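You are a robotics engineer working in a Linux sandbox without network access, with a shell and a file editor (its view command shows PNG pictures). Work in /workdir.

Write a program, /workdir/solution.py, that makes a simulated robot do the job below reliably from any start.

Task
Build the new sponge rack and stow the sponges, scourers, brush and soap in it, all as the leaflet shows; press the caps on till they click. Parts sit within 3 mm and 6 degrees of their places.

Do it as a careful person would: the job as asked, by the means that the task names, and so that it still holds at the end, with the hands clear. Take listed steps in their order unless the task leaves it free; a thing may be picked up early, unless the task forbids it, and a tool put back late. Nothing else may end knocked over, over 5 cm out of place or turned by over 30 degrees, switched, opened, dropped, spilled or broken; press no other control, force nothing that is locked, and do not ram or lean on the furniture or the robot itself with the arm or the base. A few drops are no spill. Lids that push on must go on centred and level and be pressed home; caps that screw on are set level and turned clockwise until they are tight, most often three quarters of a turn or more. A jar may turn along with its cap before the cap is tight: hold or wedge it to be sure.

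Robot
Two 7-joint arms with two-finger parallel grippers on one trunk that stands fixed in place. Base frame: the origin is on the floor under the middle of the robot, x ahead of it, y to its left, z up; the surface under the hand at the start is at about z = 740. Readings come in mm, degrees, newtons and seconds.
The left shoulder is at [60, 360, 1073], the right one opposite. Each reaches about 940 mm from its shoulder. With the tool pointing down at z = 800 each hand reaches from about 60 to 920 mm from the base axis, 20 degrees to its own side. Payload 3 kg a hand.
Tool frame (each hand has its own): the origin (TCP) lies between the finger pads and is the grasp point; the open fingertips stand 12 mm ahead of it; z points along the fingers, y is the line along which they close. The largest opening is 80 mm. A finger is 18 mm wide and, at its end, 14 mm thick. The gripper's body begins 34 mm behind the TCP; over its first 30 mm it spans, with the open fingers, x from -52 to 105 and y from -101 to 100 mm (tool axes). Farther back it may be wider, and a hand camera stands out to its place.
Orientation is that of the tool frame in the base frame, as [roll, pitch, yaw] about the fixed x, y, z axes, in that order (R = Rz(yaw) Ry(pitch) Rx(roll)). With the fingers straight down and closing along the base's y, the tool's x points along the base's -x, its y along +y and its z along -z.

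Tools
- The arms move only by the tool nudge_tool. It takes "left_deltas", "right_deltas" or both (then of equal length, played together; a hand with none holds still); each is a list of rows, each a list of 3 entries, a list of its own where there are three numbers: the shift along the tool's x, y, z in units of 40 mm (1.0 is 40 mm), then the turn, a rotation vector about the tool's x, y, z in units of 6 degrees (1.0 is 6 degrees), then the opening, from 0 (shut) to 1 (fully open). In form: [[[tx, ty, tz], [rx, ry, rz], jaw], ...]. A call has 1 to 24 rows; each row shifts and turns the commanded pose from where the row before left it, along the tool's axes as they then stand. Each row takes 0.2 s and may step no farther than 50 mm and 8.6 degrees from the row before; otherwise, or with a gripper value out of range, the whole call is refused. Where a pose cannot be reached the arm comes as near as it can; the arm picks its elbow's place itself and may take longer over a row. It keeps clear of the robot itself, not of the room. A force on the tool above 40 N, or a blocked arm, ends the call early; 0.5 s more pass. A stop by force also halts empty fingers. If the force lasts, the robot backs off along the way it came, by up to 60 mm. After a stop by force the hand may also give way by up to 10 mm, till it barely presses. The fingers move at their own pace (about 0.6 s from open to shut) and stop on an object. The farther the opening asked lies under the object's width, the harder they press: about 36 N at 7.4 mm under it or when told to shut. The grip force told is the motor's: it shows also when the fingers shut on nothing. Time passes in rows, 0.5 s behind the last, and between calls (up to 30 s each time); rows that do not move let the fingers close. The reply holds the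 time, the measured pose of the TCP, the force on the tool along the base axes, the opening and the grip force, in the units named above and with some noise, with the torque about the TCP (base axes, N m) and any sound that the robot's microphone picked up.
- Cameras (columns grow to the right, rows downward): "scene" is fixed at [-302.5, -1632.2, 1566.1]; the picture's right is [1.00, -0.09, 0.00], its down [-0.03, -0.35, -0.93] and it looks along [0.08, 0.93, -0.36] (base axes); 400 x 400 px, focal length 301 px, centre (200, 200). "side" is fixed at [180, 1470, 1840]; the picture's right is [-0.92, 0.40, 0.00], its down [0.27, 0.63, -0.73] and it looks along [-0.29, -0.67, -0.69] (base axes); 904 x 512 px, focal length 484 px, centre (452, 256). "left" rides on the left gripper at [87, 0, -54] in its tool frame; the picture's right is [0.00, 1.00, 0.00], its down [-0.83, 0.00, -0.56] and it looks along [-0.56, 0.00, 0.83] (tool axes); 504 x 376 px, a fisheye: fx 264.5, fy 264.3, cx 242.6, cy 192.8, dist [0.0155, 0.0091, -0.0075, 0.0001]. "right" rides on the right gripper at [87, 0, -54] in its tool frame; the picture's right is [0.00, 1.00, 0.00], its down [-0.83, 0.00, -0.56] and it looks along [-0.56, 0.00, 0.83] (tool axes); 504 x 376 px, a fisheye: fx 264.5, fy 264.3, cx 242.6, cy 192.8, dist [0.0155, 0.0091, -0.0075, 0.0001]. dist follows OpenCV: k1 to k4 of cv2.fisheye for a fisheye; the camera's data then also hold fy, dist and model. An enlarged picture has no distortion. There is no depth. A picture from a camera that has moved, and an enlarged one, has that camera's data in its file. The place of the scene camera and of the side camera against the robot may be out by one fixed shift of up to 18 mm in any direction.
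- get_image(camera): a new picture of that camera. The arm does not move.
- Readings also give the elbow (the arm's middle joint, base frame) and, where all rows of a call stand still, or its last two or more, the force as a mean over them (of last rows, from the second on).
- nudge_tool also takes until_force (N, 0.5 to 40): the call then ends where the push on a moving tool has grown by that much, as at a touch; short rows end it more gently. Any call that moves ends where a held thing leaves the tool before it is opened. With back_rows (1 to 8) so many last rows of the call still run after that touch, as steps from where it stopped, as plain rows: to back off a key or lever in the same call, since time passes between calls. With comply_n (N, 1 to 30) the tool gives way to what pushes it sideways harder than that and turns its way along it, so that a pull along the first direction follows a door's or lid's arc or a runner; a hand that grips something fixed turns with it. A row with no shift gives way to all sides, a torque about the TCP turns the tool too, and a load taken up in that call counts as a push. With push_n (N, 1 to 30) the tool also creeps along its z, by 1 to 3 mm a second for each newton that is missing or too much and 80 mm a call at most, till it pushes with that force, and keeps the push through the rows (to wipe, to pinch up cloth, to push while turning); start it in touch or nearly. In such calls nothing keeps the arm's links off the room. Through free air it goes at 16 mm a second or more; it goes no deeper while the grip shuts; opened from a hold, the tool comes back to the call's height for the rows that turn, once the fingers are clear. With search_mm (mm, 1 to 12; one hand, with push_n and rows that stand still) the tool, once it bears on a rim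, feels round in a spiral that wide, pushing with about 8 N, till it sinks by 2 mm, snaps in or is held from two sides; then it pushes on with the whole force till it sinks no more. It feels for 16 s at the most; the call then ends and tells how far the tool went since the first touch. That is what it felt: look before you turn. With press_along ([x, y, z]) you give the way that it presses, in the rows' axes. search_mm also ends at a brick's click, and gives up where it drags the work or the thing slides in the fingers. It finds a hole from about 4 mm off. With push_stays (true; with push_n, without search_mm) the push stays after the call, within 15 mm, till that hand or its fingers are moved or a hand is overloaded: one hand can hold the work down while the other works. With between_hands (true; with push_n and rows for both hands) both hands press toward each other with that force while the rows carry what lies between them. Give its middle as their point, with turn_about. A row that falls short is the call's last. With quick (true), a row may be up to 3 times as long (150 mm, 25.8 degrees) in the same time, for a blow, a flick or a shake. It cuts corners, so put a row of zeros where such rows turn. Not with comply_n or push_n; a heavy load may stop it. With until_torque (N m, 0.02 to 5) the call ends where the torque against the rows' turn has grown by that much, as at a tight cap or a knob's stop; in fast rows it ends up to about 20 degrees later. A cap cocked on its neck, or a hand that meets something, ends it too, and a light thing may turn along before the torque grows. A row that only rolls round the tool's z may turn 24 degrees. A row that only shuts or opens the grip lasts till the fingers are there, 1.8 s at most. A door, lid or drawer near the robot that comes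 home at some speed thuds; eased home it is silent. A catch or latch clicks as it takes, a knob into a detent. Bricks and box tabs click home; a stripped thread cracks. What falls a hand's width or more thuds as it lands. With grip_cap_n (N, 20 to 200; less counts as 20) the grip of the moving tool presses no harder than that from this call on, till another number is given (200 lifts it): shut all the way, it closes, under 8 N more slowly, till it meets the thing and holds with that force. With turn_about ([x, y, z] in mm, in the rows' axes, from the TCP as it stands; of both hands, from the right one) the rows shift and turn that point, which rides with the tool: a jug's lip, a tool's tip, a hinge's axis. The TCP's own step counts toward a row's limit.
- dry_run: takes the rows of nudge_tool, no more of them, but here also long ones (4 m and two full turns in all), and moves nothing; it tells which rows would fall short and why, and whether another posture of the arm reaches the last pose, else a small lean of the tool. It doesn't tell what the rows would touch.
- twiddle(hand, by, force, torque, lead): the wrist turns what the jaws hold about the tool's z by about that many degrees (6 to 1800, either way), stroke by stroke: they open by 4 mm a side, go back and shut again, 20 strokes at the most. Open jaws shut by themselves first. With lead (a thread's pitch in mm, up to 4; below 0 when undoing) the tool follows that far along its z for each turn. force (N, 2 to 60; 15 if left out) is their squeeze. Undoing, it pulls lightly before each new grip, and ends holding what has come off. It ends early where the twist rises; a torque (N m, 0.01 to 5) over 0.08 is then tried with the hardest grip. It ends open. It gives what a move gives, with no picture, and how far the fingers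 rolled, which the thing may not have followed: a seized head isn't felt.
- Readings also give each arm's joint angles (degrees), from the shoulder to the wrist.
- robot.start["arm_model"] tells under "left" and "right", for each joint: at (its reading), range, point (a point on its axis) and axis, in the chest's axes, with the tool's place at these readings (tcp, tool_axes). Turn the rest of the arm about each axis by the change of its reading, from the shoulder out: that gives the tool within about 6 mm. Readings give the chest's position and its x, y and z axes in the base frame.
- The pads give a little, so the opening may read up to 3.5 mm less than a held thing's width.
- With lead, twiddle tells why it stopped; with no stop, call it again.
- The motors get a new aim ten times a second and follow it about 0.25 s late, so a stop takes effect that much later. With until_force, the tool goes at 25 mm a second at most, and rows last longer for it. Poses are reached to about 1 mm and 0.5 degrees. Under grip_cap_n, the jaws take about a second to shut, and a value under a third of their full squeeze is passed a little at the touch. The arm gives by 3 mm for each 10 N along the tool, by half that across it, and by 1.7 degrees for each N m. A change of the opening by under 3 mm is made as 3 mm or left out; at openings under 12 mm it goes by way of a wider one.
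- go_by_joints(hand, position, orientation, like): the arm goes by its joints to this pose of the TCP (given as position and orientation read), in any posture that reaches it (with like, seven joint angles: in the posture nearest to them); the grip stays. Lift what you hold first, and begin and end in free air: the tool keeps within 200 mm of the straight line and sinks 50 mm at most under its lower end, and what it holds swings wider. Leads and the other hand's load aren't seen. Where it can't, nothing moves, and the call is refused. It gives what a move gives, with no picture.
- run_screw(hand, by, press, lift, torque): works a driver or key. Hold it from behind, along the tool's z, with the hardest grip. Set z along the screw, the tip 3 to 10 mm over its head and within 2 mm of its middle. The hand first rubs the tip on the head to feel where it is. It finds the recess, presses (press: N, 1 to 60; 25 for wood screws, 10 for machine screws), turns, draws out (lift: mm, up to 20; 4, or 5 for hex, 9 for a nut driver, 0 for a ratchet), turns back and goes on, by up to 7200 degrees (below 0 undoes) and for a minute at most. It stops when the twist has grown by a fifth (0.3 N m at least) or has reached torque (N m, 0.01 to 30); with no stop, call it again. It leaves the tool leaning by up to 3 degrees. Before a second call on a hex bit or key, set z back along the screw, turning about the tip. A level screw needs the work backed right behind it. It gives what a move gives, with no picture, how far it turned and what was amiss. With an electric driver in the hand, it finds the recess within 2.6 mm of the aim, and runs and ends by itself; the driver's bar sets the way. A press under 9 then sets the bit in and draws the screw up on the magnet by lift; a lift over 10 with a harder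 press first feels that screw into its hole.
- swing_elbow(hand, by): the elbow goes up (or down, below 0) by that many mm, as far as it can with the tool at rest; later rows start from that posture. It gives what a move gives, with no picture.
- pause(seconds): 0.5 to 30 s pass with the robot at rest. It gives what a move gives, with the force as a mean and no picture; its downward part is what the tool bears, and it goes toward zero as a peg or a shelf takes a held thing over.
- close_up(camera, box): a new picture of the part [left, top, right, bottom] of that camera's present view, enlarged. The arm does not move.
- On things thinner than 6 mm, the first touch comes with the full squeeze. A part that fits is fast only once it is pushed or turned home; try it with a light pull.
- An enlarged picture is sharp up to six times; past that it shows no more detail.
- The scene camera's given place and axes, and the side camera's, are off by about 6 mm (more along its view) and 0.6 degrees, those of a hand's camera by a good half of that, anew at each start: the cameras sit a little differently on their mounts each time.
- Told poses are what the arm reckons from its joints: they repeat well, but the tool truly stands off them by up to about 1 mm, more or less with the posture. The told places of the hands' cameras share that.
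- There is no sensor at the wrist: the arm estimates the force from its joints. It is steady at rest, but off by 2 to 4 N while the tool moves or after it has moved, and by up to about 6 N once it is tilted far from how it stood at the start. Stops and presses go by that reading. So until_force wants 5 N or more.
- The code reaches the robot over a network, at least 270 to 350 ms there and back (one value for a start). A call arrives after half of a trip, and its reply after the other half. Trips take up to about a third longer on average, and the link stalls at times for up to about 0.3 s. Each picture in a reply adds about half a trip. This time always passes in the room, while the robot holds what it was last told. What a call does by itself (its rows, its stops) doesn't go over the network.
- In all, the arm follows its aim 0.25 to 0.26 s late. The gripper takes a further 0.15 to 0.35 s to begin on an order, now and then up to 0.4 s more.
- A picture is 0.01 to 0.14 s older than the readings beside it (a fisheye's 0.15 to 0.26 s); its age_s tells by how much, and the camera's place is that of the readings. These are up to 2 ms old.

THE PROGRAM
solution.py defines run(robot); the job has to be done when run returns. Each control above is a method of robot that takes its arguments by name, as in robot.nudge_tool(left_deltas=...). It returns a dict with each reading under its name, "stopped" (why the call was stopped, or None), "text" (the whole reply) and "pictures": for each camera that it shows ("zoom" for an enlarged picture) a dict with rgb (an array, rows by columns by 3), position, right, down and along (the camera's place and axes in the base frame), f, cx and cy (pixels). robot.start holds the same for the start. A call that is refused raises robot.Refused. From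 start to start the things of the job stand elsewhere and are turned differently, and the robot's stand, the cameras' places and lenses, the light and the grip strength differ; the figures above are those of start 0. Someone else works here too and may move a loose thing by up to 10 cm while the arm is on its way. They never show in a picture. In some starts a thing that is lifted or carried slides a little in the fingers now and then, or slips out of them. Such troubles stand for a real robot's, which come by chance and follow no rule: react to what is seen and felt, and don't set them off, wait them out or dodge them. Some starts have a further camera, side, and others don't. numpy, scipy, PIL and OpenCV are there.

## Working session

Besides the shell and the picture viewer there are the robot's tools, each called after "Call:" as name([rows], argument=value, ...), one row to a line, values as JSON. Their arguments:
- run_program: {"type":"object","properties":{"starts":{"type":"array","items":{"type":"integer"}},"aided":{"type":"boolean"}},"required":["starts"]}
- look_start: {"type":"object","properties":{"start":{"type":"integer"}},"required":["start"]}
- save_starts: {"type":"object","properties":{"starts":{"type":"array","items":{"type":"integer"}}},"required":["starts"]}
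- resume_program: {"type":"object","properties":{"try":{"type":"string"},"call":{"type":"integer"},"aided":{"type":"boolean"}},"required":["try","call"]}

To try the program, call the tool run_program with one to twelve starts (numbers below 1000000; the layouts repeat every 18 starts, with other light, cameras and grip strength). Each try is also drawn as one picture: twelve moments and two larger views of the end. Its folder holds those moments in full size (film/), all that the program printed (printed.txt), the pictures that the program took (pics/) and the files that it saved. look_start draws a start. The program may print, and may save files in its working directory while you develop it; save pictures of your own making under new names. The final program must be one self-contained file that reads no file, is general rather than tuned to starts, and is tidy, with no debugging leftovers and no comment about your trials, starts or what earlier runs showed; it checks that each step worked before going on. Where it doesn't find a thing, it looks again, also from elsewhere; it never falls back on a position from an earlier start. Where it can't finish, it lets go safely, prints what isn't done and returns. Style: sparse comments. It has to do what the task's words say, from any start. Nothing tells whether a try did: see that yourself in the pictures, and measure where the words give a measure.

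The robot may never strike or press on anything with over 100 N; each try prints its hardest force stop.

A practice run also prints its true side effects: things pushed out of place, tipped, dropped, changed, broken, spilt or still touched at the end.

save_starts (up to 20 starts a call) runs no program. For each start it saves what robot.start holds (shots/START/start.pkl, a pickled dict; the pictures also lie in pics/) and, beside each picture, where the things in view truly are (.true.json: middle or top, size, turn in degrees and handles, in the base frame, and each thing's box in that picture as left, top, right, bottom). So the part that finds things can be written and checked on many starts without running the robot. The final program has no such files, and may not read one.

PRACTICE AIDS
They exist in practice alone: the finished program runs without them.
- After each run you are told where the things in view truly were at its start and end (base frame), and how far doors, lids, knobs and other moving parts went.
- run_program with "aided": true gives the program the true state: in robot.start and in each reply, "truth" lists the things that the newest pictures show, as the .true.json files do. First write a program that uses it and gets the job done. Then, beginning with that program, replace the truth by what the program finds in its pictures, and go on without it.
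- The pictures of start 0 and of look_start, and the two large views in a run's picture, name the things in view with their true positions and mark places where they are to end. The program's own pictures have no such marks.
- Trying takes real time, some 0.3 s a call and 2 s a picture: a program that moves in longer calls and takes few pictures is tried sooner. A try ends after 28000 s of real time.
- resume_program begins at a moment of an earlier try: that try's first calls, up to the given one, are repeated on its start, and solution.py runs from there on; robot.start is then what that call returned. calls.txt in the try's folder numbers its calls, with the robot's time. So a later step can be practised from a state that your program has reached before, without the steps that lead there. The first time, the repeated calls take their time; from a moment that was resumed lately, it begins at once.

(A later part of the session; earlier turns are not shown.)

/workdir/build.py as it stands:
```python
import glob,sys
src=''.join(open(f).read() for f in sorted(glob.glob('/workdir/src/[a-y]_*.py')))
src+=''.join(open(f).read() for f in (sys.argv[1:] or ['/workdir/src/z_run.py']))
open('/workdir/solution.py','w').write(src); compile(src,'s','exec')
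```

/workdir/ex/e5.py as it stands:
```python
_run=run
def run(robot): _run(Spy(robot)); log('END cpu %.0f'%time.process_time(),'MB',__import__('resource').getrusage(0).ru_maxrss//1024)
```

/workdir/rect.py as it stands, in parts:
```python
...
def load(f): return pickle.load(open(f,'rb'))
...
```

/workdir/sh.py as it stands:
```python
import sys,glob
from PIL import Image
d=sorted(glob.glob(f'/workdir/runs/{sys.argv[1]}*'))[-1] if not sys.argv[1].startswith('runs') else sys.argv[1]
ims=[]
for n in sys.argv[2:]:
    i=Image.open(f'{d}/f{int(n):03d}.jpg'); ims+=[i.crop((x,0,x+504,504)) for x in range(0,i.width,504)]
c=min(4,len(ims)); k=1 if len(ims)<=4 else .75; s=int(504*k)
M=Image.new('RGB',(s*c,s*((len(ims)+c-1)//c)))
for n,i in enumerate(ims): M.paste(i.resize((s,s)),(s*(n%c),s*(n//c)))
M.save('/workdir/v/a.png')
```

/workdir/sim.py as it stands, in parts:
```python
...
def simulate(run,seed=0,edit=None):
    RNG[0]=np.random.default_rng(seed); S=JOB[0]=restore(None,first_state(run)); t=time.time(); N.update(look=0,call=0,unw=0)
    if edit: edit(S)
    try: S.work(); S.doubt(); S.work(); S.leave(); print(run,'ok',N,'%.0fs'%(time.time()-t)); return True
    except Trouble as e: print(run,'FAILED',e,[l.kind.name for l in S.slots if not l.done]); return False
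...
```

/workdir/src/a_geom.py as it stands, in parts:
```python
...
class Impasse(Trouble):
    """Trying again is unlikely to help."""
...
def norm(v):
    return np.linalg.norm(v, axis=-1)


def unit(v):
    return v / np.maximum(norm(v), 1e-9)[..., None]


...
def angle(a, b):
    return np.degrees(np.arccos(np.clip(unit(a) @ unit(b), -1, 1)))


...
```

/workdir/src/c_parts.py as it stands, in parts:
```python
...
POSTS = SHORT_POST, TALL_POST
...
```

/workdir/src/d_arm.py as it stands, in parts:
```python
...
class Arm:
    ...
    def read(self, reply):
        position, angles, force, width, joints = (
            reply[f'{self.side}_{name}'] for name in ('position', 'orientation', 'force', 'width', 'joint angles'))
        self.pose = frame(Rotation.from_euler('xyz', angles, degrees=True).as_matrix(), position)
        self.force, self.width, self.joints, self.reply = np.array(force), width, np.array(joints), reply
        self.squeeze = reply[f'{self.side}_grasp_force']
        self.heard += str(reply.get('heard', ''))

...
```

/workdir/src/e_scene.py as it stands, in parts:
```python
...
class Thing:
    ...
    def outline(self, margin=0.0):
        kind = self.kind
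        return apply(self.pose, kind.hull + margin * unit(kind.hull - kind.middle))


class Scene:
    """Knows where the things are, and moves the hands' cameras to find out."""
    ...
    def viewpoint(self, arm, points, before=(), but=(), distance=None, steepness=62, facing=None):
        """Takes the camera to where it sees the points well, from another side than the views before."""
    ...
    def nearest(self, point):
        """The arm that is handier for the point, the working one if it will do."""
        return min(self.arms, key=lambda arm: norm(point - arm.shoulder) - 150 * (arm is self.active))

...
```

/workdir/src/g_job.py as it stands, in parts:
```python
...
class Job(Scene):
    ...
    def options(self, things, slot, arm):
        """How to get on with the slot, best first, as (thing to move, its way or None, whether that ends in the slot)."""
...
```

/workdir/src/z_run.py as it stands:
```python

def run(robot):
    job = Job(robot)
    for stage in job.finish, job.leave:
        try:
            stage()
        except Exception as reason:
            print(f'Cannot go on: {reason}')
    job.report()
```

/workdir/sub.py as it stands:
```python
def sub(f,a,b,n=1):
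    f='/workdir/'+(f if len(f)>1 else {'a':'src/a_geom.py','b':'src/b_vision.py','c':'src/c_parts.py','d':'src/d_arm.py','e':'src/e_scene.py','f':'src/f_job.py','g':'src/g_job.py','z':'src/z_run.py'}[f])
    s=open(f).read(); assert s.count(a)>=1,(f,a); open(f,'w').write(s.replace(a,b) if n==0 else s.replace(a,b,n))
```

```bash
cd /workdir && cat > t40.py <<'EOF'
import pickle,glob,numpy as np,collections
R=pickle.load(open('/tmp/rel.pkl','rb')); last={}
for d in R:
    if d['name'][:3] in('yel','red'): last[d['run'],d['name']]=d
H=collections.Counter()
for (run,name),d in last.items():
    seq=[]
    for f in sorted(glob.glob(f'runs/{run}/t[0-9]*.pkl'),key=lambda f:int(f.split('/t')[-1][:-4])):
        n=int(f.split('/t')[-1][:-4])
        if n<d['n']: continue
        T=pickle.load(open(f,'rb')); T=T['things'] if isinstance(T,dict) else T
        for t in T:
            if t['name']==d['t']['name']:
                v=(np.array(t['centre'])-d['t']['centre']).astype(int).tolist()
                if not seq or seq[-1][1]!=v: seq.append((n,v))
    H[len(seq)>1]+=1
    if len(seq)>1: print(run,name,d['seen'],seq[1:6])
print(H)
O=pickle.load(open('/tmp/rel2.pkl','rb'))
for name in 'yellow','red','green','blue':
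    o=[x for x in O if x[2].startswith(name)]; e=np.array([x[4]-x[3] for x in o]); E=np.array([np.mean([v/v[2] for v in x[7]],0) for x in o])
    c=np.linalg.lstsq(E,e,rcond=None)[0]; print(name,len(o),e.mean(0).round(2),e.std(0).round(2),'eye',E.mean(0).round(2),c.round(2).tolist(),(e-E@c).std(0).round(2))
EOF
python t40.py
```

```text
022_start13 red sponge [-0.2, 0.0] [(189, [0, -1, 0]), (240, [0, 0, 0])]
022_start17 yellow sponge [0.7, -1.6] [(247, [0, 1, 0])]
022_start22 yellow sponge [-0.2, -0.8] [(180, [1, 0, 0])]
022_start23 yellow sponge [0.3, -0.2] [(150, [1, 0, 0])]
022_start23 red sponge [-1.4, -0.5] [(208, [0, 1, 0]), (220, [0, 0, 0])]
022_start24 yellow sponge [0.4, -1.3] [(165, [-1, 0, 0]), (183, [0, 0, 0]), (194, [-1, 0, 0]), (227, [0, 0, 0]), (228, [-1, 0, 0])]
022_start24 red sponge [-0.6, -0.4] [(228, [0, 1, 0])]
023_start15 yellow sponge [-0.2, -0.8] [(150, [-1, 0, 0])]
023_start15 red sponge [1.2, 0.3] [(234, [1, 0, 0]), (245, [0, 0, 0])]
023_start17 yellow sponge [0.1, -0.5] [(162, [1, 0, 0])]
023_start21 red sponge [0.9, 0.2] [(174, [-1, 0, 0])]
023_start29 yellow sponge [0.9, -1.4] [(158, [-1, -1, 0]), (167, [0, -1, 0]), (228, [0, -2, 0])]
023_start29 red sponge [0.1, 0.1] [(158, [0, 1, 0]), (185, [1, 1, 0]), (243, [1, 0, 0])]
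023_start34 yellow sponge [-0.4, -0.8] [(135, [0, -1, 0]), (151, [1, -1, 0]), (179, [0, -1, 0]), (201, [1, -1, 0])]
023_start8 red sponge [-0.4, 0.2] [(263, [1, 0, 0])]
024_start36 yellow sponge [0.0, -0.5] [(272, [0, 1, 0])]
024_start36 red sponge [0.0, -0.3] [(186, [1, 0, 0]), (201, [0, 0, 0])]
024_start37 yellow sponge [-0.0, -0.7] [(176, [0, 1, 0])]
024_start38 red sponge [-0.8, -0.8] [(196, [0, 1, 0]), (210, [0, 0, 0]), (230, [0, 1, 0]), (243, [1, 1, 0])]
024_start40 yellow sponge [0.4, -0.7] [(253, [0, -1, 0])]
024_start40 red sponge [-0.8, -0.6] [(226, [1, 0, 0]), (253, [1, -1, 0])]
024_start43 red sponge [-0.2, -0.7] [(236, [1, -1, 0]), (285, [1, 0, 0])]
024_start43 yellow sponge [-0.6, -1.2] [(236, [1, 0, 0]), (272, [0, 0, 0]), (273, [1, 0, 0])]
024_start45 yellow sponge [-0.4, -0.8] [(253, [1, 0, 0]), (264, [0, 0, 0]), (265, [1, 0, 0])]
024_start46 yellow sponge [0.4, 0.5] [(238, [0, 1, 0])]
025_start37 yellow sponge [-0.8, 0.4] [(252, [2, 0, 0]), (305, [2, 1, 0])]
025_start37 red sponge [0.4, -0.2] [(305, [0, 1, 0])]
025_start41 yellow sponge [1.1, 0.0] [(248, [1, 0, 0]), (369, [1, -1, 0]), (381, [1, 0, 0]), (444, [2, 0, 0])]
025_start44 yellow sponge [-0.8, -0.2] [(241, [1, 0, 0])]
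025_start48 yellow sponge [0.3, 0.2] [(465, [2, -3, 11]), (466, [14, -3, 14]), (467, [25, -3, 1]), (497, [26, -3, 1]), (532, [27, -3, 1])]
025_start48 red sponge [0.4, -0.8] [(465, [1, -2, 4]), (466, [5, -2, 6]), (467, [11, -1, 1]), (607, [12, -1, 1]), (636, [9, 6, 1])]
025_start49 yellow sponge [1.4, -0.9] [(227, [1, 0, 0]), (300, [1, 1, 0]), (309, [0, 1, 0]), (387, [1, 1, 0]), (393, [0, 1, 0])]
025_start49 red sponge [0.7, -1.1] [(483, [-1, 0, 0]), (493, [0, 0, 0]), (517, [-1, 0, 0])]
026_start18 yellow sponge [0.3, -0.6] [(215, [-1, 0, 0]), (270, [-1, 1, 0]), (357, [0, 1, 0]), (377, [-1, 1, 0]), (385, [0, 1, 0])]
026_start18 red sponge [-0.7, -0.8] [(247, [1, 0, 0]), (295, [1, 1, 0])]
026_start20 yellow sponge [0.1, -0.2] [(204, [-1, 0, 0]), (222, [0, 0, 0])]
026_start20 red sponge [0.4, 0.1] [(237, [0, 1, 0])]
026_start25 yellow sponge [0.4, -0.6] [(210, [0, -1, 0])]
026_start25 red sponge [0.2, -0.5] [(277, [0, -1, 0]), (326, [0, 0, 0])]
026_start26 yellow sponge [0.1, -0.4] [(241, [1, 0, 0]), (251, [0, 0, 0])]
026_start26 red sponge [-0.2, 0.2] [(253, [0, -1, 0]), (263, [-1, -1, 0])]
026_start27 yellow sponge [0.2, -0.3] [(241, [-1, 1, 0]), (257, [0, 1, 0]), (305, [-1, 0, 0])]
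026_start28 red sponge [0.7, -1.4] [(203, [0, -1, 0]), (218, [0, 0, 0])]
026_start31 yellow sponge [-1.3, -0.6] [(263, [0, -1, 0])]
026_start66 red sponge [0.1, 0.1] [(234, [1, 0, 0]), (314, [1, -1, 0])]
027_start32 yellow sponge [-0.7, -0.0] [(192, [1, 0, 0]), (193, [0, 0, 0]), (195, [-1, 0, 0]), (253, [0, 0, 0])]
027_start32 red sponge [-1.0, -0.7] [(253, [0, 1, 0]), (278, [0, 0, 0])]
027_start35 yellow sponge [0.7, 0.5] [(223, [-1, 0, 0])]
027_start39 red sponge [0.6, -1.2] [(301, [0, 1, 0]), (325, [0, 0, 0])]
027_start39 yellow sponge [0.5, -0.9] [(247, [-1, 0, 0]), (249, [-1, -1, 0]), (301, [-1, 0, 0]), (325, [-1, -1, 0])]
027_start52 yellow sponge [0.1, 0.8] [(199, [1, 0, 0])]
027_start52 red sponge [0.1, 0.0] [(292, [0, -1, 0])]
027_start55 yellow sponge [-0.0, 0.1] [(195, [-1, 0, 0]), (293, [-1, 1, 0]), (337, [0, 1, 0])]
027_start55 red sponge [-0.2, -0.5] [(226, [1, 0, 0]), (273, [1, 1, 0])]
027_start60 yellow sponge [0.3, 0.1] [(222, [1, 0, 0]), (295, [0, 0, 0]), (306, [1, 0, 0])]
Counter({True: 55, False: 27})
yellow 58 [0.01 0.68] [0.61 0.62] eye [0.06 0.21 1.  ] [[1.21, 1.11], [-0.05, 1.64], [-0.05, 0.26]] [0.51 0.46]
red 55 [0.19 0.15] [0.6  0.49] eye [0.11 0.16 1.  ] [[1.14, -0.17], [0.37, 1.11], [0.0, -0.0]] [0.5  0.42]
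green 65 [0.16 0.36] [0.69 0.66] eye [0.04 0.14 1.  ] [[0.94, 0.21], [0.63, 1.84], [0.03, 0.09]] [0.59 0.48]
blue 52 [0.03 0.17] [0.57 0.61] eye [0.05 0.16 1.  ] [[1.35, 0.08], [0.58, 1.54], [-0.14, -0.08]] [0.4  0.52]
```

```bash
cd /workdir && cat > t40.py <<'EOF'
import pickle,glob,numpy as np,collections
O=pickle.load(open('/tmp/rel2.pkl','rb'))
for name in 'sponge','scourer','brush','soap':
    o=[x for x in O if name in x[2]]; e=np.array([x[4]-x[3] for x in o]); E=np.array([np.mean([v/v[2] for v in x[7]],0) for x in o])
    c=np.linalg.lstsq(E,e,rcond=None)[0]; print(name,len(o),e.mean(0).round(2),e.std(0).round(2),'eye',E.mean(0).round(2),E.std(0).round(2),c.round(2).tolist(),(e-E@c).std(0).round(2))
    m=np.linalg.norm(E[:,:2],axis=1)
    for a,b in (0,.15),(.15,.3),(.3,.4),(.4,2):
        k=(m>=a)&(m<b)
        if k.any(): print('   ',a,b,k.sum(),'rms',np.sqrt((e[k]**2).mean(0)).round(2))
EOF
python t40.py
```

```text
sponge 230 [0.1  0.35] [0.63 0.64] eye [0.06 0.17 1.  ] [0.28 0.21 0.  ] [[1.16, 0.31], [0.39, 1.56], [-0.04, 0.06]] [0.52 0.53]
    0.15 0.3 1 rms [0.66 0.7 ]
    0.3 0.4 211 rms [0.64 0.72]
    0.4 2 18 rms [0.55 0.76]
scourer 183 [-0.22  0.02] [0.63 0.58] eye [-0.01 -0.17  1.  ] [0.2  0.22 0.  ] [[1.55, -0.66], [0.75, 0.39], [-0.08, 0.08]] [0.55 0.56]
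    0 0.15 3 rms [0.46 0.26]
    0.15 0.3 64 rms [0.59 0.55]
    0.3 0.4 109 rms [0.71 0.59]
    0.4 2 7 rms [0.8  0.74]
brush 83 [-0.19  0.25] [0.58 0.47] eye [-0.05 -0.13  1.  ] [0.17 0.22 0.  ] [[-0.58, -0.76], [1.12, -0.52], [-0.08, 0.14]] [0.52 0.43]
    0 0.15 1 rms [0.45 0.4 ]
    0.15 0.3 45 rms [0.55 0.48]
    0.3 0.4 37 rms [0.68 0.59]
soap 79 [-0.23  0.19] [0.62 0.52] eye [-0.13 -0.11  1.  ] [0.2  0.29 0.  ] [[0.42, -0.68], [0.92, 0.23], [-0.07, 0.13]] [0.55 0.5 ]
    0 0.15 3 rms [0.71 0.62]
    0.15 0.3 23 rms [0.57 0.59]
    0.3 0.4 33 rms [0.62 0.53]
    0.4 2 20 rms [0.78 0.52]
```

```bash
cd /workdir && grep -E 'yellow.* f2(1[5-9]|2[01])$' runs/027_start39/log.txt | cut -c1-140; python sh.py 027_start39 221 218 219
```

```text
[553 1386s]  refine yellow sponge [440.3, -55.7, 748.1, 89.5, 0.0] 0.94 [1.3, -0.6, -0.3] f215
[558 1399s]  refine yellow sponge [440.0, -52.7, 749.5, 89.5, 0.0] 1.00 [-0.2, 2.9, 1.4] f216
[558 1399s]  refine yellow sponge [440.5, -55.1, 747.6, 89.4, 0.0] 0.75 [0.5, -2.4, -1.8] f217
[561 1404s]  fit yellow sponge 0.68 [-0.3, 1.8, 0.2] [0.0, 0.0, 0.2] f218
[566 1412s]  grip yellow sponge [0.98] best 0.98 [-0.1, 0.2, 0.4] [-0.2, 0.0, 0.0] f219
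[568 1418s]  grip yellow sponge [0.93] best 0.93 [-0.0, 0.2, -0.2] [-0.1, 0.0, 0.1] f220
[579 1438s]  refine yellow sponge [575.3, 318.1, 772.8, 87.6, 0.0] 0.89 [0.7, -1.0, -0.2] f221
```

View /workdir/v/a.png

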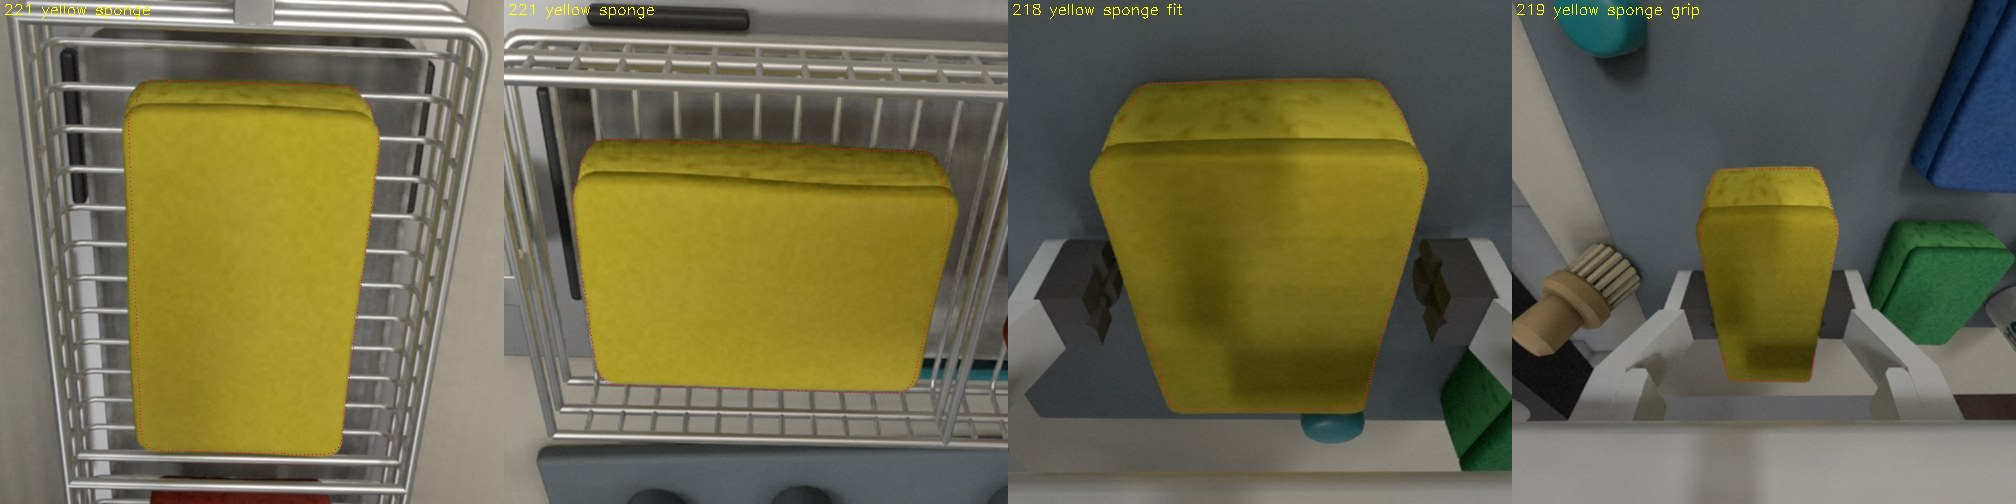

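```bash
cd /workdir && cat > p.py <<'EOF'
from sub import sub
sub('e',"distance=None, steepness=62, facing=None):","distance=None, steepness=62, facing=None, opposite=False):")
sub('e',"""            options.append((cost + 150 * covered""","""            cost += sum(1.5 * angle(sight + unit(centre - view.eye), -Z) for view in before if opposite)
            options.append((cost + 150 * covered""")
sub('e','''        """Two close views of the thing, from different sides."""
        arm = arm or self.nearest(thing.centre)
        points, views = thing.outline(), []
''','''        """Two close views of the thing, from different sides; from opposite ones, the camera's errors cancel."""
        arm = arm or self.nearest(thing.centre)
        points, views, opposite = thing.outline(), [], thing.placed and thing.kind not in POSTS
''')
sub('e',"self.viewpoint(arm, points, views, [thing])","self.viewpoint(arm, points, views, [thing], opposite=opposite)",0)
sub('g',"key=lambda slot: (not slot.thing, mishaps[slot]))","key=lambda slot: (mishaps[slot] // Impasse.weight, not slot.thing, mishaps[slot]))")
EOF
python p.py; python build.py ex/log.py src/z_run.py ex/e5.py; cat > t41.py <<'EOF'
import sys
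exec(open('sim.py').read().split("if __name__")[0])
_i=Scene.inspect
def inspect(s,t,arm=None):
    v=_i(s,t,arm)
    if t.placed: 
        E=[(x.eye-t.centre)/(x.eye-t.centre)[2] for x in v]; print('%s %.2f'%(t.kind.name,norm(np.mean(E,0)[:2])),[round(norm(x.eye-t.centre)) for x in v],end='; ')
    return v
Scene.inspect=inspect
simulate(sys.argv[1])
EOF
(timeout 500 python t41.py 027_start39 > /tmp/s1.txt 2>&1 & timeout 500 python t41.py 026_start31 > /tmp/s2.txt 2>&1; wait; cat /tmp/s1.txt /tmp/s2.txt)
```

```text
drip pan 0.00 [295, 295]; short post 0.37 [196, 196]; short post 0.24 [196, 196]; short post 0.19 [196, 196]; short post 0.28 [196, 196]; sponge basket 0.00 [330, 330]; sponge basket 0.00 [330, 330]; yellow sponge 0.00 [213, 213]; sponge basket 0.00 [330, 330]; red sponge 0.00 [213, 213]; sponge basket 0.00 [330, 330]; green sponge 0.03 [213, 213]; sponge basket 0.00 [330, 330]; blue sponge 0.00 [213, 213]; short post 0.62 [196, 196]; tall post 0.37 [218, 218]; short post 0.39 [196, 196]; tall post 0.37 [218, 218]; tall post 0.37 [218, 218]; tall post 0.39 [218, 218]; brush basket 0.00 [330, 330]; tall post 0.37 [218, 218]; cap 0.13 [168, 168]; tall post 0.28 [218, 218]; cap 0.00 [168, 168]; brush basket 0.00 [330, 330]; scourer 0.00 [179, 179]; brush basket 0.00 [330, 330]; scourer 0.13 [179, 179]; brush basket 0.16 [330, 330]; brush 0.00 [193, 193]; brush basket 0.16 [330, 330]; soap 0.25 [218, 218]; cap 0.00 [168, 168]; cap 0.00 [168, 168]; scourer 0.00 [179, 179]; scourer 0.00 [179, 179]; brush 0.00 [193, 193]; soap 0.00 [218, 218]; 027_start39 ok {'look': 169, 'call': 399, 'unw': 6} 97s
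drip pan 0.13 [295, 295]; short post 0.25 [196, 196]; short post 0.39 [196, 196]; short post 0.16 [196, 196]; short post 0.26 [196, 196]; sponge basket 0.13 [330, 330]; sponge basket 0.13 [330, 397]; yellow sponge 0.13 [213, 213]; sponge basket 0.13 [330, 330]; red sponge 0.13 [213, 213]; sponge basket 0.00 [330, 397]; green sponge 0.13 [213, 213]; sponge basket 0.13 [330, 330]; blue sponge 0.13 [213, 213]; short post 0.39 [196, 196]; tall post 0.37 [218, 218]; short post 0.39 [196, 196]; tall post 0.39 [218, 218]; tall post 0.37 [218, 218]; tall post 0.39 [218, 218]; brush basket 0.13 [330, 330]; tall post 0.52 [218, 218]; cap 0.00 [168, 168]; tall post 0.39 [218, 218];    cap right DETOUR slant 30->40 open +8 room 1.9/5.0 part +6 grip [0.0, 4.0, 4.0]
tall post 0.37 [218, 218]; cap 0.00 [168, 168]; brush basket 0.38 [330, 330]; scourer 0.00 [179, 179]; brush basket 0.50 [330, 330]; scourer 0.00 [179, 179]; brush basket 0.38 [330, 330]; brush 0.00 [193, 193]; brush basket 0.38 [330, 330]; soap 0.04 [218, 218]; cap 0.04 [168, 168]; cap 0.13 [168, 168]; scourer 0.00 [179, 179]; scourer 0.00 [179, 179]; brush 0.00 [193, 193]; soap 0.33 [218, 218]; 026_start31 ok {'look': 176, 'call': 429, 'unw': 3} 120s
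```

Call:
run_program(starts=[59,65,54,56,57,61,62,64], aided=true)

```text
start 59: the program ran to its end; ended at 2685 s after 1202 calls; force stops 0; side effects: none; picture: runs/028_start59/film.png
truly, at the start (base frame, mm): rack base middle [558.0, 147.0, 753.0], turned -91.0 degrees; drip pan middle [382.0, 150.0, 758.0], turned -90.0 degrees; sponge basket middle [486.0, 400.0, 765.0], turned 3.0 degrees; brush basket middle [521.0, 589.0, 765.0], turned 38.0 degrees; short post middle [456.0, 195.0, 786.0], turned -90.0 degrees; tall post middle [456.0, 255.0, 804.0], turned -90.0 degrees; short post middle [456.0, 105.0, 786.0], turned -90.0 degrees; tall post middle [456.0, 45.0, 804.0], turned -90.0 degrees; yellow dish sponge middle [450.0, -100.0, 764.0], turned -87.0 degrees; green dish sponge middle [545.0, -253.0, 764.0], turned 102.0 degrees; red dish sponge middle [440.0, -312.0, 759.0], turned 83.0 degrees; blue dish sponge middle [544.0, -117.0, 761.0], turned -58.0 degrees; soap dispenser middle [627.0, -250.0, 801.0], turned -90.0 degrees; pot brush middle [440.0, -221.0, 778.0], turned 45.0 degrees; wire scourer middle [657.0, -57.0, 767.0], turned 97.0 degrees; wire scourer middle [720.0, -169.0, 757.0], turned 146.0 degrees
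truly, at the end (base frame, mm): rack base middle [558.0, 147.0, 753.0], turned -91.0 degrees; drip pan middle [560.0, 147.0, 755.0], turned -91.0 degrees; sponge basket middle [558.0, 147.0, 786.0], turned 89.0 degrees; brush basket middle [558.0, 147.0, 884.0], turned 89.0 degrees; short post middle [561.0, 281.0, 783.0], turned -92.0 degrees; tall post middle [560.0, 281.0, 855.0], turned -93.0 degrees; short post middle [556.0, 13.0, 783.0], turned -86.0 degrees; tall post middle [556.0, 13.0, 855.0], turned -92.0 degrees; yellow dish sponge middle [560.0, 204.0, 788.0], turned -91.0 degrees; green dish sponge middle [560.0, 205.0, 816.0], turned 89.0 degrees; red dish sponge middle [556.0, 88.0, 786.0], turned 89.0 degrees; blue dish sponge middle [557.0, 88.0, 809.0], turned -91.0 degrees; soap dispenser middle [560.0, 233.0, 923.0], turned -90.0 degrees; pot brush middle [558.0, 176.0, 900.0], turned 37.0 degrees; wire scourer middle [558.0, 118.0, 889.0], turned 168.0 degrees; wire scourer middle [556.0, 59.0, 889.0], turned 149.0 degrees
the left arm stands badly for carrying the drip pan; trying again
The rack is built and filled.

start 65: the program ran to its end; ended at 2516 s after 1151 calls; force stops 0; side effects: none; picture: runs/028_start65/film.png
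truly, at the start (base frame, mm): rack base middle [619.0, 209.0, 753.0], turned -85.0 degrees; drip pan middle [422.0, 210.0, 758.0], turned -92.0 degrees; sponge basket middle [540.0, 451.0, 765.0], turned 2.0 degrees; brush basket middle [473.0, 570.0, 765.0], turned -2.0 degrees; short post middle [497.0, 253.0, 786.0], turned -92.0 degrees; tall post middle [499.0, 313.0, 804.0], turned -92.0 degrees; short post middle [495.0, 163.0, 786.0], turned -92.0 degrees; tall post middle [493.0, 103.0, 804.0], turned -92.0 degrees; yellow dish sponge middle [677.0, -206.0, 764.0], turned -81.0 degrees; green dish sponge middle [590.0, -170.0, 764.0], turned -92.0 degrees; red dish sponge middle [500.0, -170.0, 762.0], turned -88.0 degrees; blue dish sponge middle [590.0, -50.0, 761.0], turned -93.0 degrees; soap dispenser middle [775.0, -122.0, 791.0], turned 77.0 degrees; pot brush middle [417.0, -266.0, 772.0], turned -174.0 degrees; wire scourer middle [677.0, -25.0, 767.0], turned -90.0 degrees; wire scourer middle [677.0, -110.0, 767.0], turned -90.0 degrees
truly, at the end (base frame, mm): rack base middle [619.0, 209.0, 753.0], turned -85.0 degrees; drip pan middle [617.0, 210.0, 755.0], turned -85.0 degrees; sponge basket middle [619.0, 209.0, 786.0], turned -85.0 degrees; brush basket middle [619.0, 209.0, 884.0], turned -85.0 degrees; short post middle [607.0, 342.0, 783.0], turned -74.0 degrees; tall post middle [606.0, 342.0, 855.0], turned -86.0 degrees; short post middle [631.0, 75.0, 783.0], turned -89.0 degrees; tall post middle [631.0, 76.0, 855.0], turned -87.0 degrees; yellow dish sponge middle [613.0, 268.0, 788.0], turned -85.0 degrees; green dish sponge middle [613.0, 268.0, 816.0], turned -85.0 degrees; red dish sponge middle [623.0, 150.0, 786.0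], turned -85.0 degrees; blue dish sponge middle [623.0, 151.0, 809.0], turned -85.0 degrees; soap dispenser middle [611.0, 295.0, 923.0], turned -84.0 degrees; pot brush middle [614.0, 238.0, 900.0], turned -105.0 degrees; wire scourer middle [621.0, 182.0, 889.0], turned -145.0 degrees; wire scourer middle [627.0, 124.0, 889.0], turned -129.0 degrees
no clear way for the left arm; trying again
The rack is built and filled.

start 54: the program ran to its end; ended at 2696 s after 1215 calls; force stops 0; side effects: none; picture: runs/028_start54/film.png
truly, at the start (base frame, mm): rack base middle [569.0, 144.0, 753.0], turned -86.0 degrees; drip pan middle [357.0, 83.0, 758.0], turned 89.0 degrees; sponge basket middle [481.0, 395.0, 765.0], turned -3.0 degrees; brush basket middle [458.0, 589.0, 764.0], turned -164.0 degrees; short post middle [456.0, 195.0, 786.0], turned -90.0 degrees; tall post middle [456.0, 255.0, 804.0], turned -90.0 degrees; short post middle [456.0, 105.0, 786.0], turned -90.0 degrees; tall post middle [456.0, 45.0, 804.0], turned -90.0 degrees; yellow dish sponge middle [450.0, -100.0, 764.0], turned -87.0 degrees; green dish sponge middle [540.0, -220.0, 764.0], turned -92.0 degrees; red dish sponge middle [450.0, -220.0, 762.0], turned -88.0 degrees; blue dish sponge middle [540.0, -100.0, 761.0], turned -93.0 degrees; soap dispenser middle [688.0, -190.0, 791.0], turned 93.0 degrees; pot brush middle [326.0, -251.0, 773.0], turned 157.0 degrees; wire scourer middle [622.0, -66.0, 767.0], turned -147.0 degrees; wire scourer middle [715.0, -111.0, 757.0], turned -147.0 degrees
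truly, at the end (base frame, mm): rack base middle [569.0, 144.0, 753.0], turned -86.0 degrees; drip pan middle [570.0, 146.0, 755.0], turned -86.0 degrees; sponge basket middle [569.0, 144.0, 786.0], turned -86.0 degrees; brush basket middle [569.0, 144.0, 884.0], turned -86.0 degrees; short post middle [560.0, 278.0, 783.0], turned -88.0 degrees; tall post middle [560.0, 277.0, 855.0], turned -86.0 degrees; short post middle [578.0, 10.0, 783.0], turned -82.0 degrees; tall post middle [578.0, 10.0, 855.0], turned -91.0 degrees; yellow dish sponge middle [567.0, 201.0, 788.0], turned -86.0 degrees; green dish sponge middle [566.0, 201.0, 816.0], turned -86.0 degrees; red dish sponge middle [573.0, 85.0, 786.0], turned -86.0 degrees; blue dish sponge middle [573.0, 86.0, 809.0], turned -86.0 degrees; soap dispenser middle [563.0, 231.0, 923.0], turned -88.0 degrees; pot brush middle [567.0, 172.0, 900.0], turned 125.0 degrees; wire scourer middle [571.0, 115.0, 889.0], turned -136.0 degrees; wire scourer middle [574.0, 56.0, 889.0], turned -86.0 degrees
no clear way for the left arm; trying again
the brush basket does not go down into its place; trying again
The rack is built and filled.

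start 56: the program ran to its end; ended at 2629 s after 1147 calls; force stops 0; side effects: none; picture: runs/028_start56/film.png
truly, at the start (base frame, mm): rack base middle [576.0, 143.0, 753.0], turned -92.0 degrees; drip pan middle [382.0, 150.0, 758.0], turned -90.0 degrees; sponge basket middle [479.0, 429.0, 765.0], turned 167.0 degrees; brush basket middle [507.0, 592.0, 764.0], turned 2.0 degrees; short post middle [456.0, 195.0, 786.0], turned -90.0 degrees; tall post middle [456.0, 255.0, 804.0], turned -90.0 degrees; short post middle [456.0, 105.0, 786.0], turned -90.0 degrees; tall post middle [456.0, 45.0, 804.0], turned -90.0 degrees; yellow dish sponge middle [450.0, -100.0, 764.0], turned -87.0 degrees; green dish sponge middle [518.0, -205.0, 764.0], turned 33.0 degrees; red dish sponge middle [347.0, -153.0, 762.0], turned -172.0 degrees; blue dish sponge middle [540.0, -100.0, 761.0], turned -93.0 degrees; soap dispenser middle [705.0, -202.0, 791.0], turned -19.0 degrees; pot brush middle [323.0, -266.0, 773.0], turned 117.0 degrees; wire scourer middle [636.0, -84.0, 767.0], turned 89.0 degrees; wire scourer middle [625.0, -234.0, 767.0], turned 125.0 degrees
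truly, at the end (base frame, mm): rack base middle [576.0, 143.0, 753.0], turned -92.0 degrees; drip pan middle [577.0, 142.0, 755.0], turned 88.0 degrees; sponge basket middle [576.0, 142.0, 786.0], turned 88.0 degrees; brush basket middle [577.0, 143.0, 884.0], turned 88.0 degrees; short post middle [582.0, 277.0, 783.0], turned -95.0 degrees; tall post middle [582.0, 277.0, 855.0], turned -92.0 degrees; short post middle [571.0, 9.0, 783.0], turned -88.0 degrees; tall post middle [571.0, 9.0, 855.0], turned -92.0 degrees; yellow dish sponge middle [579.0, 201.0, 788.0], turned -92.0 degrees; green dish sponge middle [579.0, 200.0, 816.0], turned 88.0 degrees; red dish sponge middle [575.0, 83.0, 786.0], turned 88.0 degrees; blue dish sponge middle [574.0, 83.0, 809.0], turned -92.0 degrees; soap dispenser middle [580.0, 230.0, 923.0], turned -92.0 degrees; pot brush middle [578.0, 172.0, 900.0], turned 86.0 degrees; wire scourer middle [576.0, 113.0, 889.0], turned 101.0 degrees; wire scourer middle [574.0, 57.0, 889.0], turned 177.0 degrees
the fingers have no proper hold of the sponge basket; trying again
The rack is built and filled.

start 57: the program ran to its end; ended at 2192 s after 975 calls; force stops 0; side effects: none; picture: runs/028_start57/film.png
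truly, at the start (base frame, mm): rack base middle [573.0, 261.0, 753.0], turned -92.0 degrees; drip pan middle [378.0, 254.0, 758.0], turned -89.0 degrees; sponge basket middle [532.0, 511.0, 765.0], turned -8.0 degrees; brush basket middle [530.0, 676.0, 765.0], turned 169.0 degrees; short post middle [451.0, 301.0, 786.0], turned -89.0 degrees; tall post middle [450.0, 361.0, 804.0], turned -89.0 degrees; short post middle [453.0, 211.0, 786.0], turned -89.0 degrees; tall post middle [454.0, 151.0, 804.0], turned -89.0 degrees; yellow dish sponge middle [452.0, 9.0, 764.0], turned -89.0 degrees; green dish sponge middle [537.0, -114.0, 764.0], turned -94.0 degrees; red dish sponge middle [448.0, -195.0, 759.0], turned -3.0 degrees; blue dish sponge middle [542.0, 6.0, 761.0], turned -95.0 degrees; soap dispenser middle [623.0, -148.0, 801.0], turned -92.0 degrees; pot brush middle [325.0, -111.0, 773.0], turned 36.0 degrees; wire scourer middle [655.0, 17.0, 767.0], turned 98.0 degrees; wire scourer middle [613.0, -84.0, 767.0], turned 76.0 degrees
truly, at the end (base frame, mm): rack base middle [573.0, 261.0, 753.0], turned -92.0 degrees; drip pan middle [573.0, 261.0, 755.0], turned -92.0 degrees; sponge basket middle [573.0, 261.0, 786.0], turned -92.0 degrees; brush basket middle [573.0, 261.0, 884.0], turned 88.0 degrees; short post middle [578.0, 395.0, 783.0], turned -86.0 degrees; tall post middle [578.0, 395.0, 855.0], turned -90.0 degrees; short post middle [568.0, 128.0, 783.0], turned -90.0 degrees; tall post middle [568.0, 128.0, 855.0], turned -90.0 degrees; yellow dish sponge middle [575.0, 319.0, 788.0], turned -92.0 degrees; green dish sponge middle [575.0, 320.0, 816.0], turned -92.0 degrees; red dish sponge middle [570.0, 203.0, 786.0], turned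 -92.0 degrees; blue dish sponge middle [571.0, 203.0, 809.0], turned -92.0 degrees; soap dispenser middle [577.0, 348.0, 923.0], turned -92.0 degrees; pot brush middle [573.0, 290.0, 900.0], turned 41.0 degrees; wire scourer middle [573.0, 232.0, 889.0], turned 34.0 degrees; wire scourer middle [570.0, 174.0, 889.0], turned 88.0 degrees
The rack is built and filled.

start 61: the program ran to its end; ended at 2380 s after 1019 calls; force stops 0; side effects: none; picture: runs/028_start61/film.png
truly, at the start (base frame, mm): rack base middle [575.0, 150.0, 753.0], turned -90.0 degrees; drip pan middle [373.0, 137.0, 758.0], turned -89.0 degrees; sponge basket middle [501.0, 374.0, 765.0], turned -2.0 degrees; brush basket middle [513.0, 595.0, 764.0], turned -39.0 degrees; short post middle [446.0, 183.0, 786.0], turned -89.0 degrees; tall post middle [445.0, 243.0, 804.0], turned -89.0 degrees; short post middle [447.0, 93.0, 786.0], turned -89.0 degrees; tall post middle [448.0, 33.0, 804.0], turned -89.0 degrees; yellow dish sponge middle [450.0, -100.0, 764.0], turned -87.0 degrees; green dish sponge middle [553.0, -305.0, 762.0], turned 84.0 degrees; red dish sponge middle [450.0, -220.0, 762.0], turned -88.0 degrees; blue dish sponge middle [554.0, -153.0, 761.0], turned 90.0 degrees; soap dispenser middle [698.0, -139.0, 791.0], turned -139.0 degrees; pot brush middle [358.0, -218.0, 778.0], turned 101.0 degrees; wire scourer middle [718.0, -253.0, 757.0], turned 133.0 degrees; wire scourer middle [627.0, -160.0, 767.0], turned -90.0 degrees
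truly, at the end (base frame, mm): rack base middle [575.0, 150.0, 753.0], turned -90.0 degrees; drip pan middle [575.0, 152.0, 755.0], turned -90.0 degrees; sponge basket middle [575.0, 150.0, 786.0], turned -90.0 degrees; brush basket middle [576.0, 150.0, 884.0], turned -90.0 degrees; short post middle [575.0, 284.0, 783.0], turned -89.0 degrees; tall post middle [575.0, 284.0, 855.0], turned -92.0 degrees; short post middle [575.0, 16.0, 783.0], turned -89.0 degrees; tall post middle [575.0, 16.0, 855.0], turned -92.0 degrees; yellow dish sponge middle [575.0, 207.0, 788.0], turned -90.0 degrees; green dish sponge middle [575.0, 209.0, 816.0], turned 90.0 degrees; red dish sponge middle [576.0, 92.0, 786.0], turned -90.0 degrees; blue dish sponge middle [575.0, 90.0, 809.0], turned 90.0 degrees; soap dispenser middle [576.0, 237.0, 923.0], turned -88.0 degrees; pot brush middle [576.0, 180.0, 900.0], turned 79.0 degrees; wire scourer middle [577.0, 63.0, 889.0], turned 166.0 degrees; wire scourer middle [575.0, 120.0, 889.0], turned -72.0 degrees
the cap does not go down into its place; trying again
The rack is built and filled.

start 62: the program ran to its end; ended at 2575 s after 1121 calls; force stops 0; side effects: none; picture: runs/028_start62/film.png
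truly, at the start (base frame, mm): rack base middle [525.0, 200.0, 753.0], turned -90.0 degrees; drip pan middle [332.0, 200.0, 758.0], turned -90.0 degrees; sponge basket middle [460.0, 443.0, 765.0], turned 1.0 degrees; brush basket middle [475.0, 640.0, 764.0], turned 157.0 degrees; short post middle [406.0, 245.0, 786.0], turned -90.0 degrees; tall post middle [406.0, 305.0, 804.0], turned -90.0 degrees; short post middle [406.0, 155.0, 786.0], turned -90.0 degrees; tall post middle [406.0, 95.0, 804.0], turned -90.0 degrees; yellow dish sponge middle [400.0, -50.0, 764.0], turned -87.0 degrees; green dish sponge middle [490.0, -170.0, 764.0], turned -92.0 degrees; red dish sponge middle [413.0, -261.0, 759.0], turned -94.0 degrees; blue dish sponge middle [490.0, -50.0, 761.0], turned -93.0 degrees; soap dispenser middle [658.0, -60.0, 791.0], turned 111.0 degrees; pot brush middle [419.0, -139.0, 778.0], turned -128.0 degrees; wire scourer middle [663.0, -178.0, 757.0], turned -21.0 degrees; wire scourer middle [577.0, -110.0, 767.0], turned -90.0 degrees
truly, at the end (base frame, mm): rack base middle [525.0, 200.0, 753.0], turned -90.0 degrees; drip pan middle [525.0, 199.0, 755.0], turned -90.0 degrees; sponge basket middle [525.0, 200.0, 786.0], turned 90.0 degrees; brush basket middle [525.0, 200.0, 884.0], turned 90.0 degrees; short post middle [525.0, 334.0, 783.0], turned -89.0 degrees; tall post middle [525.0, 334.0, 855.0], turned -89.0 degrees; short post middle [525.0, 66.0, 783.0], turned -95.0 degrees; tall post middle [525.0, 66.0, 855.0], turned -88.0 degrees; yellow dish sponge middle [525.0, 257.0, 788.0], turned -90.0 degrees; green dish sponge middle [525.0, 257.0, 816.0], turned -90.0 degrees; red dish sponge middle [526.0, 142.0, 786.0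], turned -89.0 degrees; blue dish sponge middle [526.0, 141.0, 809.0], turned -89.0 degrees; soap dispenser middle [525.0, 287.0, 923.0], turned -91.0 degrees; pot brush middle [526.0, 228.0, 900.0], turned -124.0 degrees; wire scourer middle [525.0, 113.0, 889.0], turned 30.0 degrees; wire scourer middle [525.0, 170.0, 889.0], turned -50.0 degrees
the cap is no longer where it was; trying again
The rack is built and filled.

start 64: the program ran to its end; ended at 2385 s after 1049 calls; force stops 0; side effects: none; picture: runs/028_start64/film.png
truly, at the start (base frame, mm): rack base middle [511.0, 247.0, 753.0], turned -91.0 degrees; drip pan middle [311.0, 224.0, 758.0], turned -95.0 degrees; sponge basket middle [438.0, 491.0, 765.0], turned -2.0 degrees; brush basket middle [440.0, 649.0, 765.0], turned -6.0 degrees; short post middle [406.0, 295.0, 786.0], turned -90.0 degrees; tall post middle [406.0, 355.0, 804.0], turned -90.0 degrees; short post middle [406.0, 205.0, 786.0], turned -90.0 degrees; tall post middle [406.0, 145.0, 804.0], turned -90.0 degrees; yellow dish sponge middle [400.0, 0.0, 764.0], turned -87.0 degrees; green dish sponge middle [490.0, -120.0, 764.0], turned -92.0 degrees; red dish sponge middle [400.0, -120.0, 762.0], turned -88.0 degrees; blue dish sponge middle [490.0, 0.0, 761.0], turned -93.0 degrees; soap dispenser middle [577.0, -150.0, 801.0], turned -90.0 degrees; pot brush middle [300.0, -211.0, 773.0], turned -126.0 degrees; wire scourer middle [650.0, -2.0, 757.0], turned 173.0 degrees; wire scourer middle [631.0, -81.0, 761.0], turned -165.0 degrees
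truly, at the end (base frame, mm): rack base middle [511.0, 247.0, 753.0], turned -91.0 degrees; drip pan middle [512.0, 248.0, 755.0], turned 89.0 degrees; sponge basket middle [512.0, 247.0, 786.0], turned -91.0 degrees; brush basket middle [512.0, 247.0, 884.0], turned -91.0 degrees; short post middle [515.0, 381.0, 783.0], turned -87.0 degrees; tall post middle [515.0, 381.0, 855.0], turned -91.0 degrees; short post middle [508.0, 113.0, 783.0], turned -92.0 degrees; tall post middle [508.0, 113.0, 855.0], turned -93.0 degrees; yellow dish sponge middle [513.0, 302.0, 788.0], turned -91.0 degrees; green dish sponge middle [513.0, 305.0, 816.0], turned -92.0 degrees; red dish sponge middle [510.0, 190.0, 786.0], turned -91.0 degrees; blue dish sponge middle [509.0, 188.0, 809.0], turned -91.0 degrees; soap dispenser middle [514.0, 335.0, 923.0], turned -91.0 degrees; pot brush middle [512.0, 276.0, 900.0], turned -36.0 degrees; wire scourer middle [511.0, 219.0, 889.0], turned -127.0 degrees; wire scourer middle [509.0, 158.0, 889.0], turned -93.0 degrees
The rack is built and filled.
```

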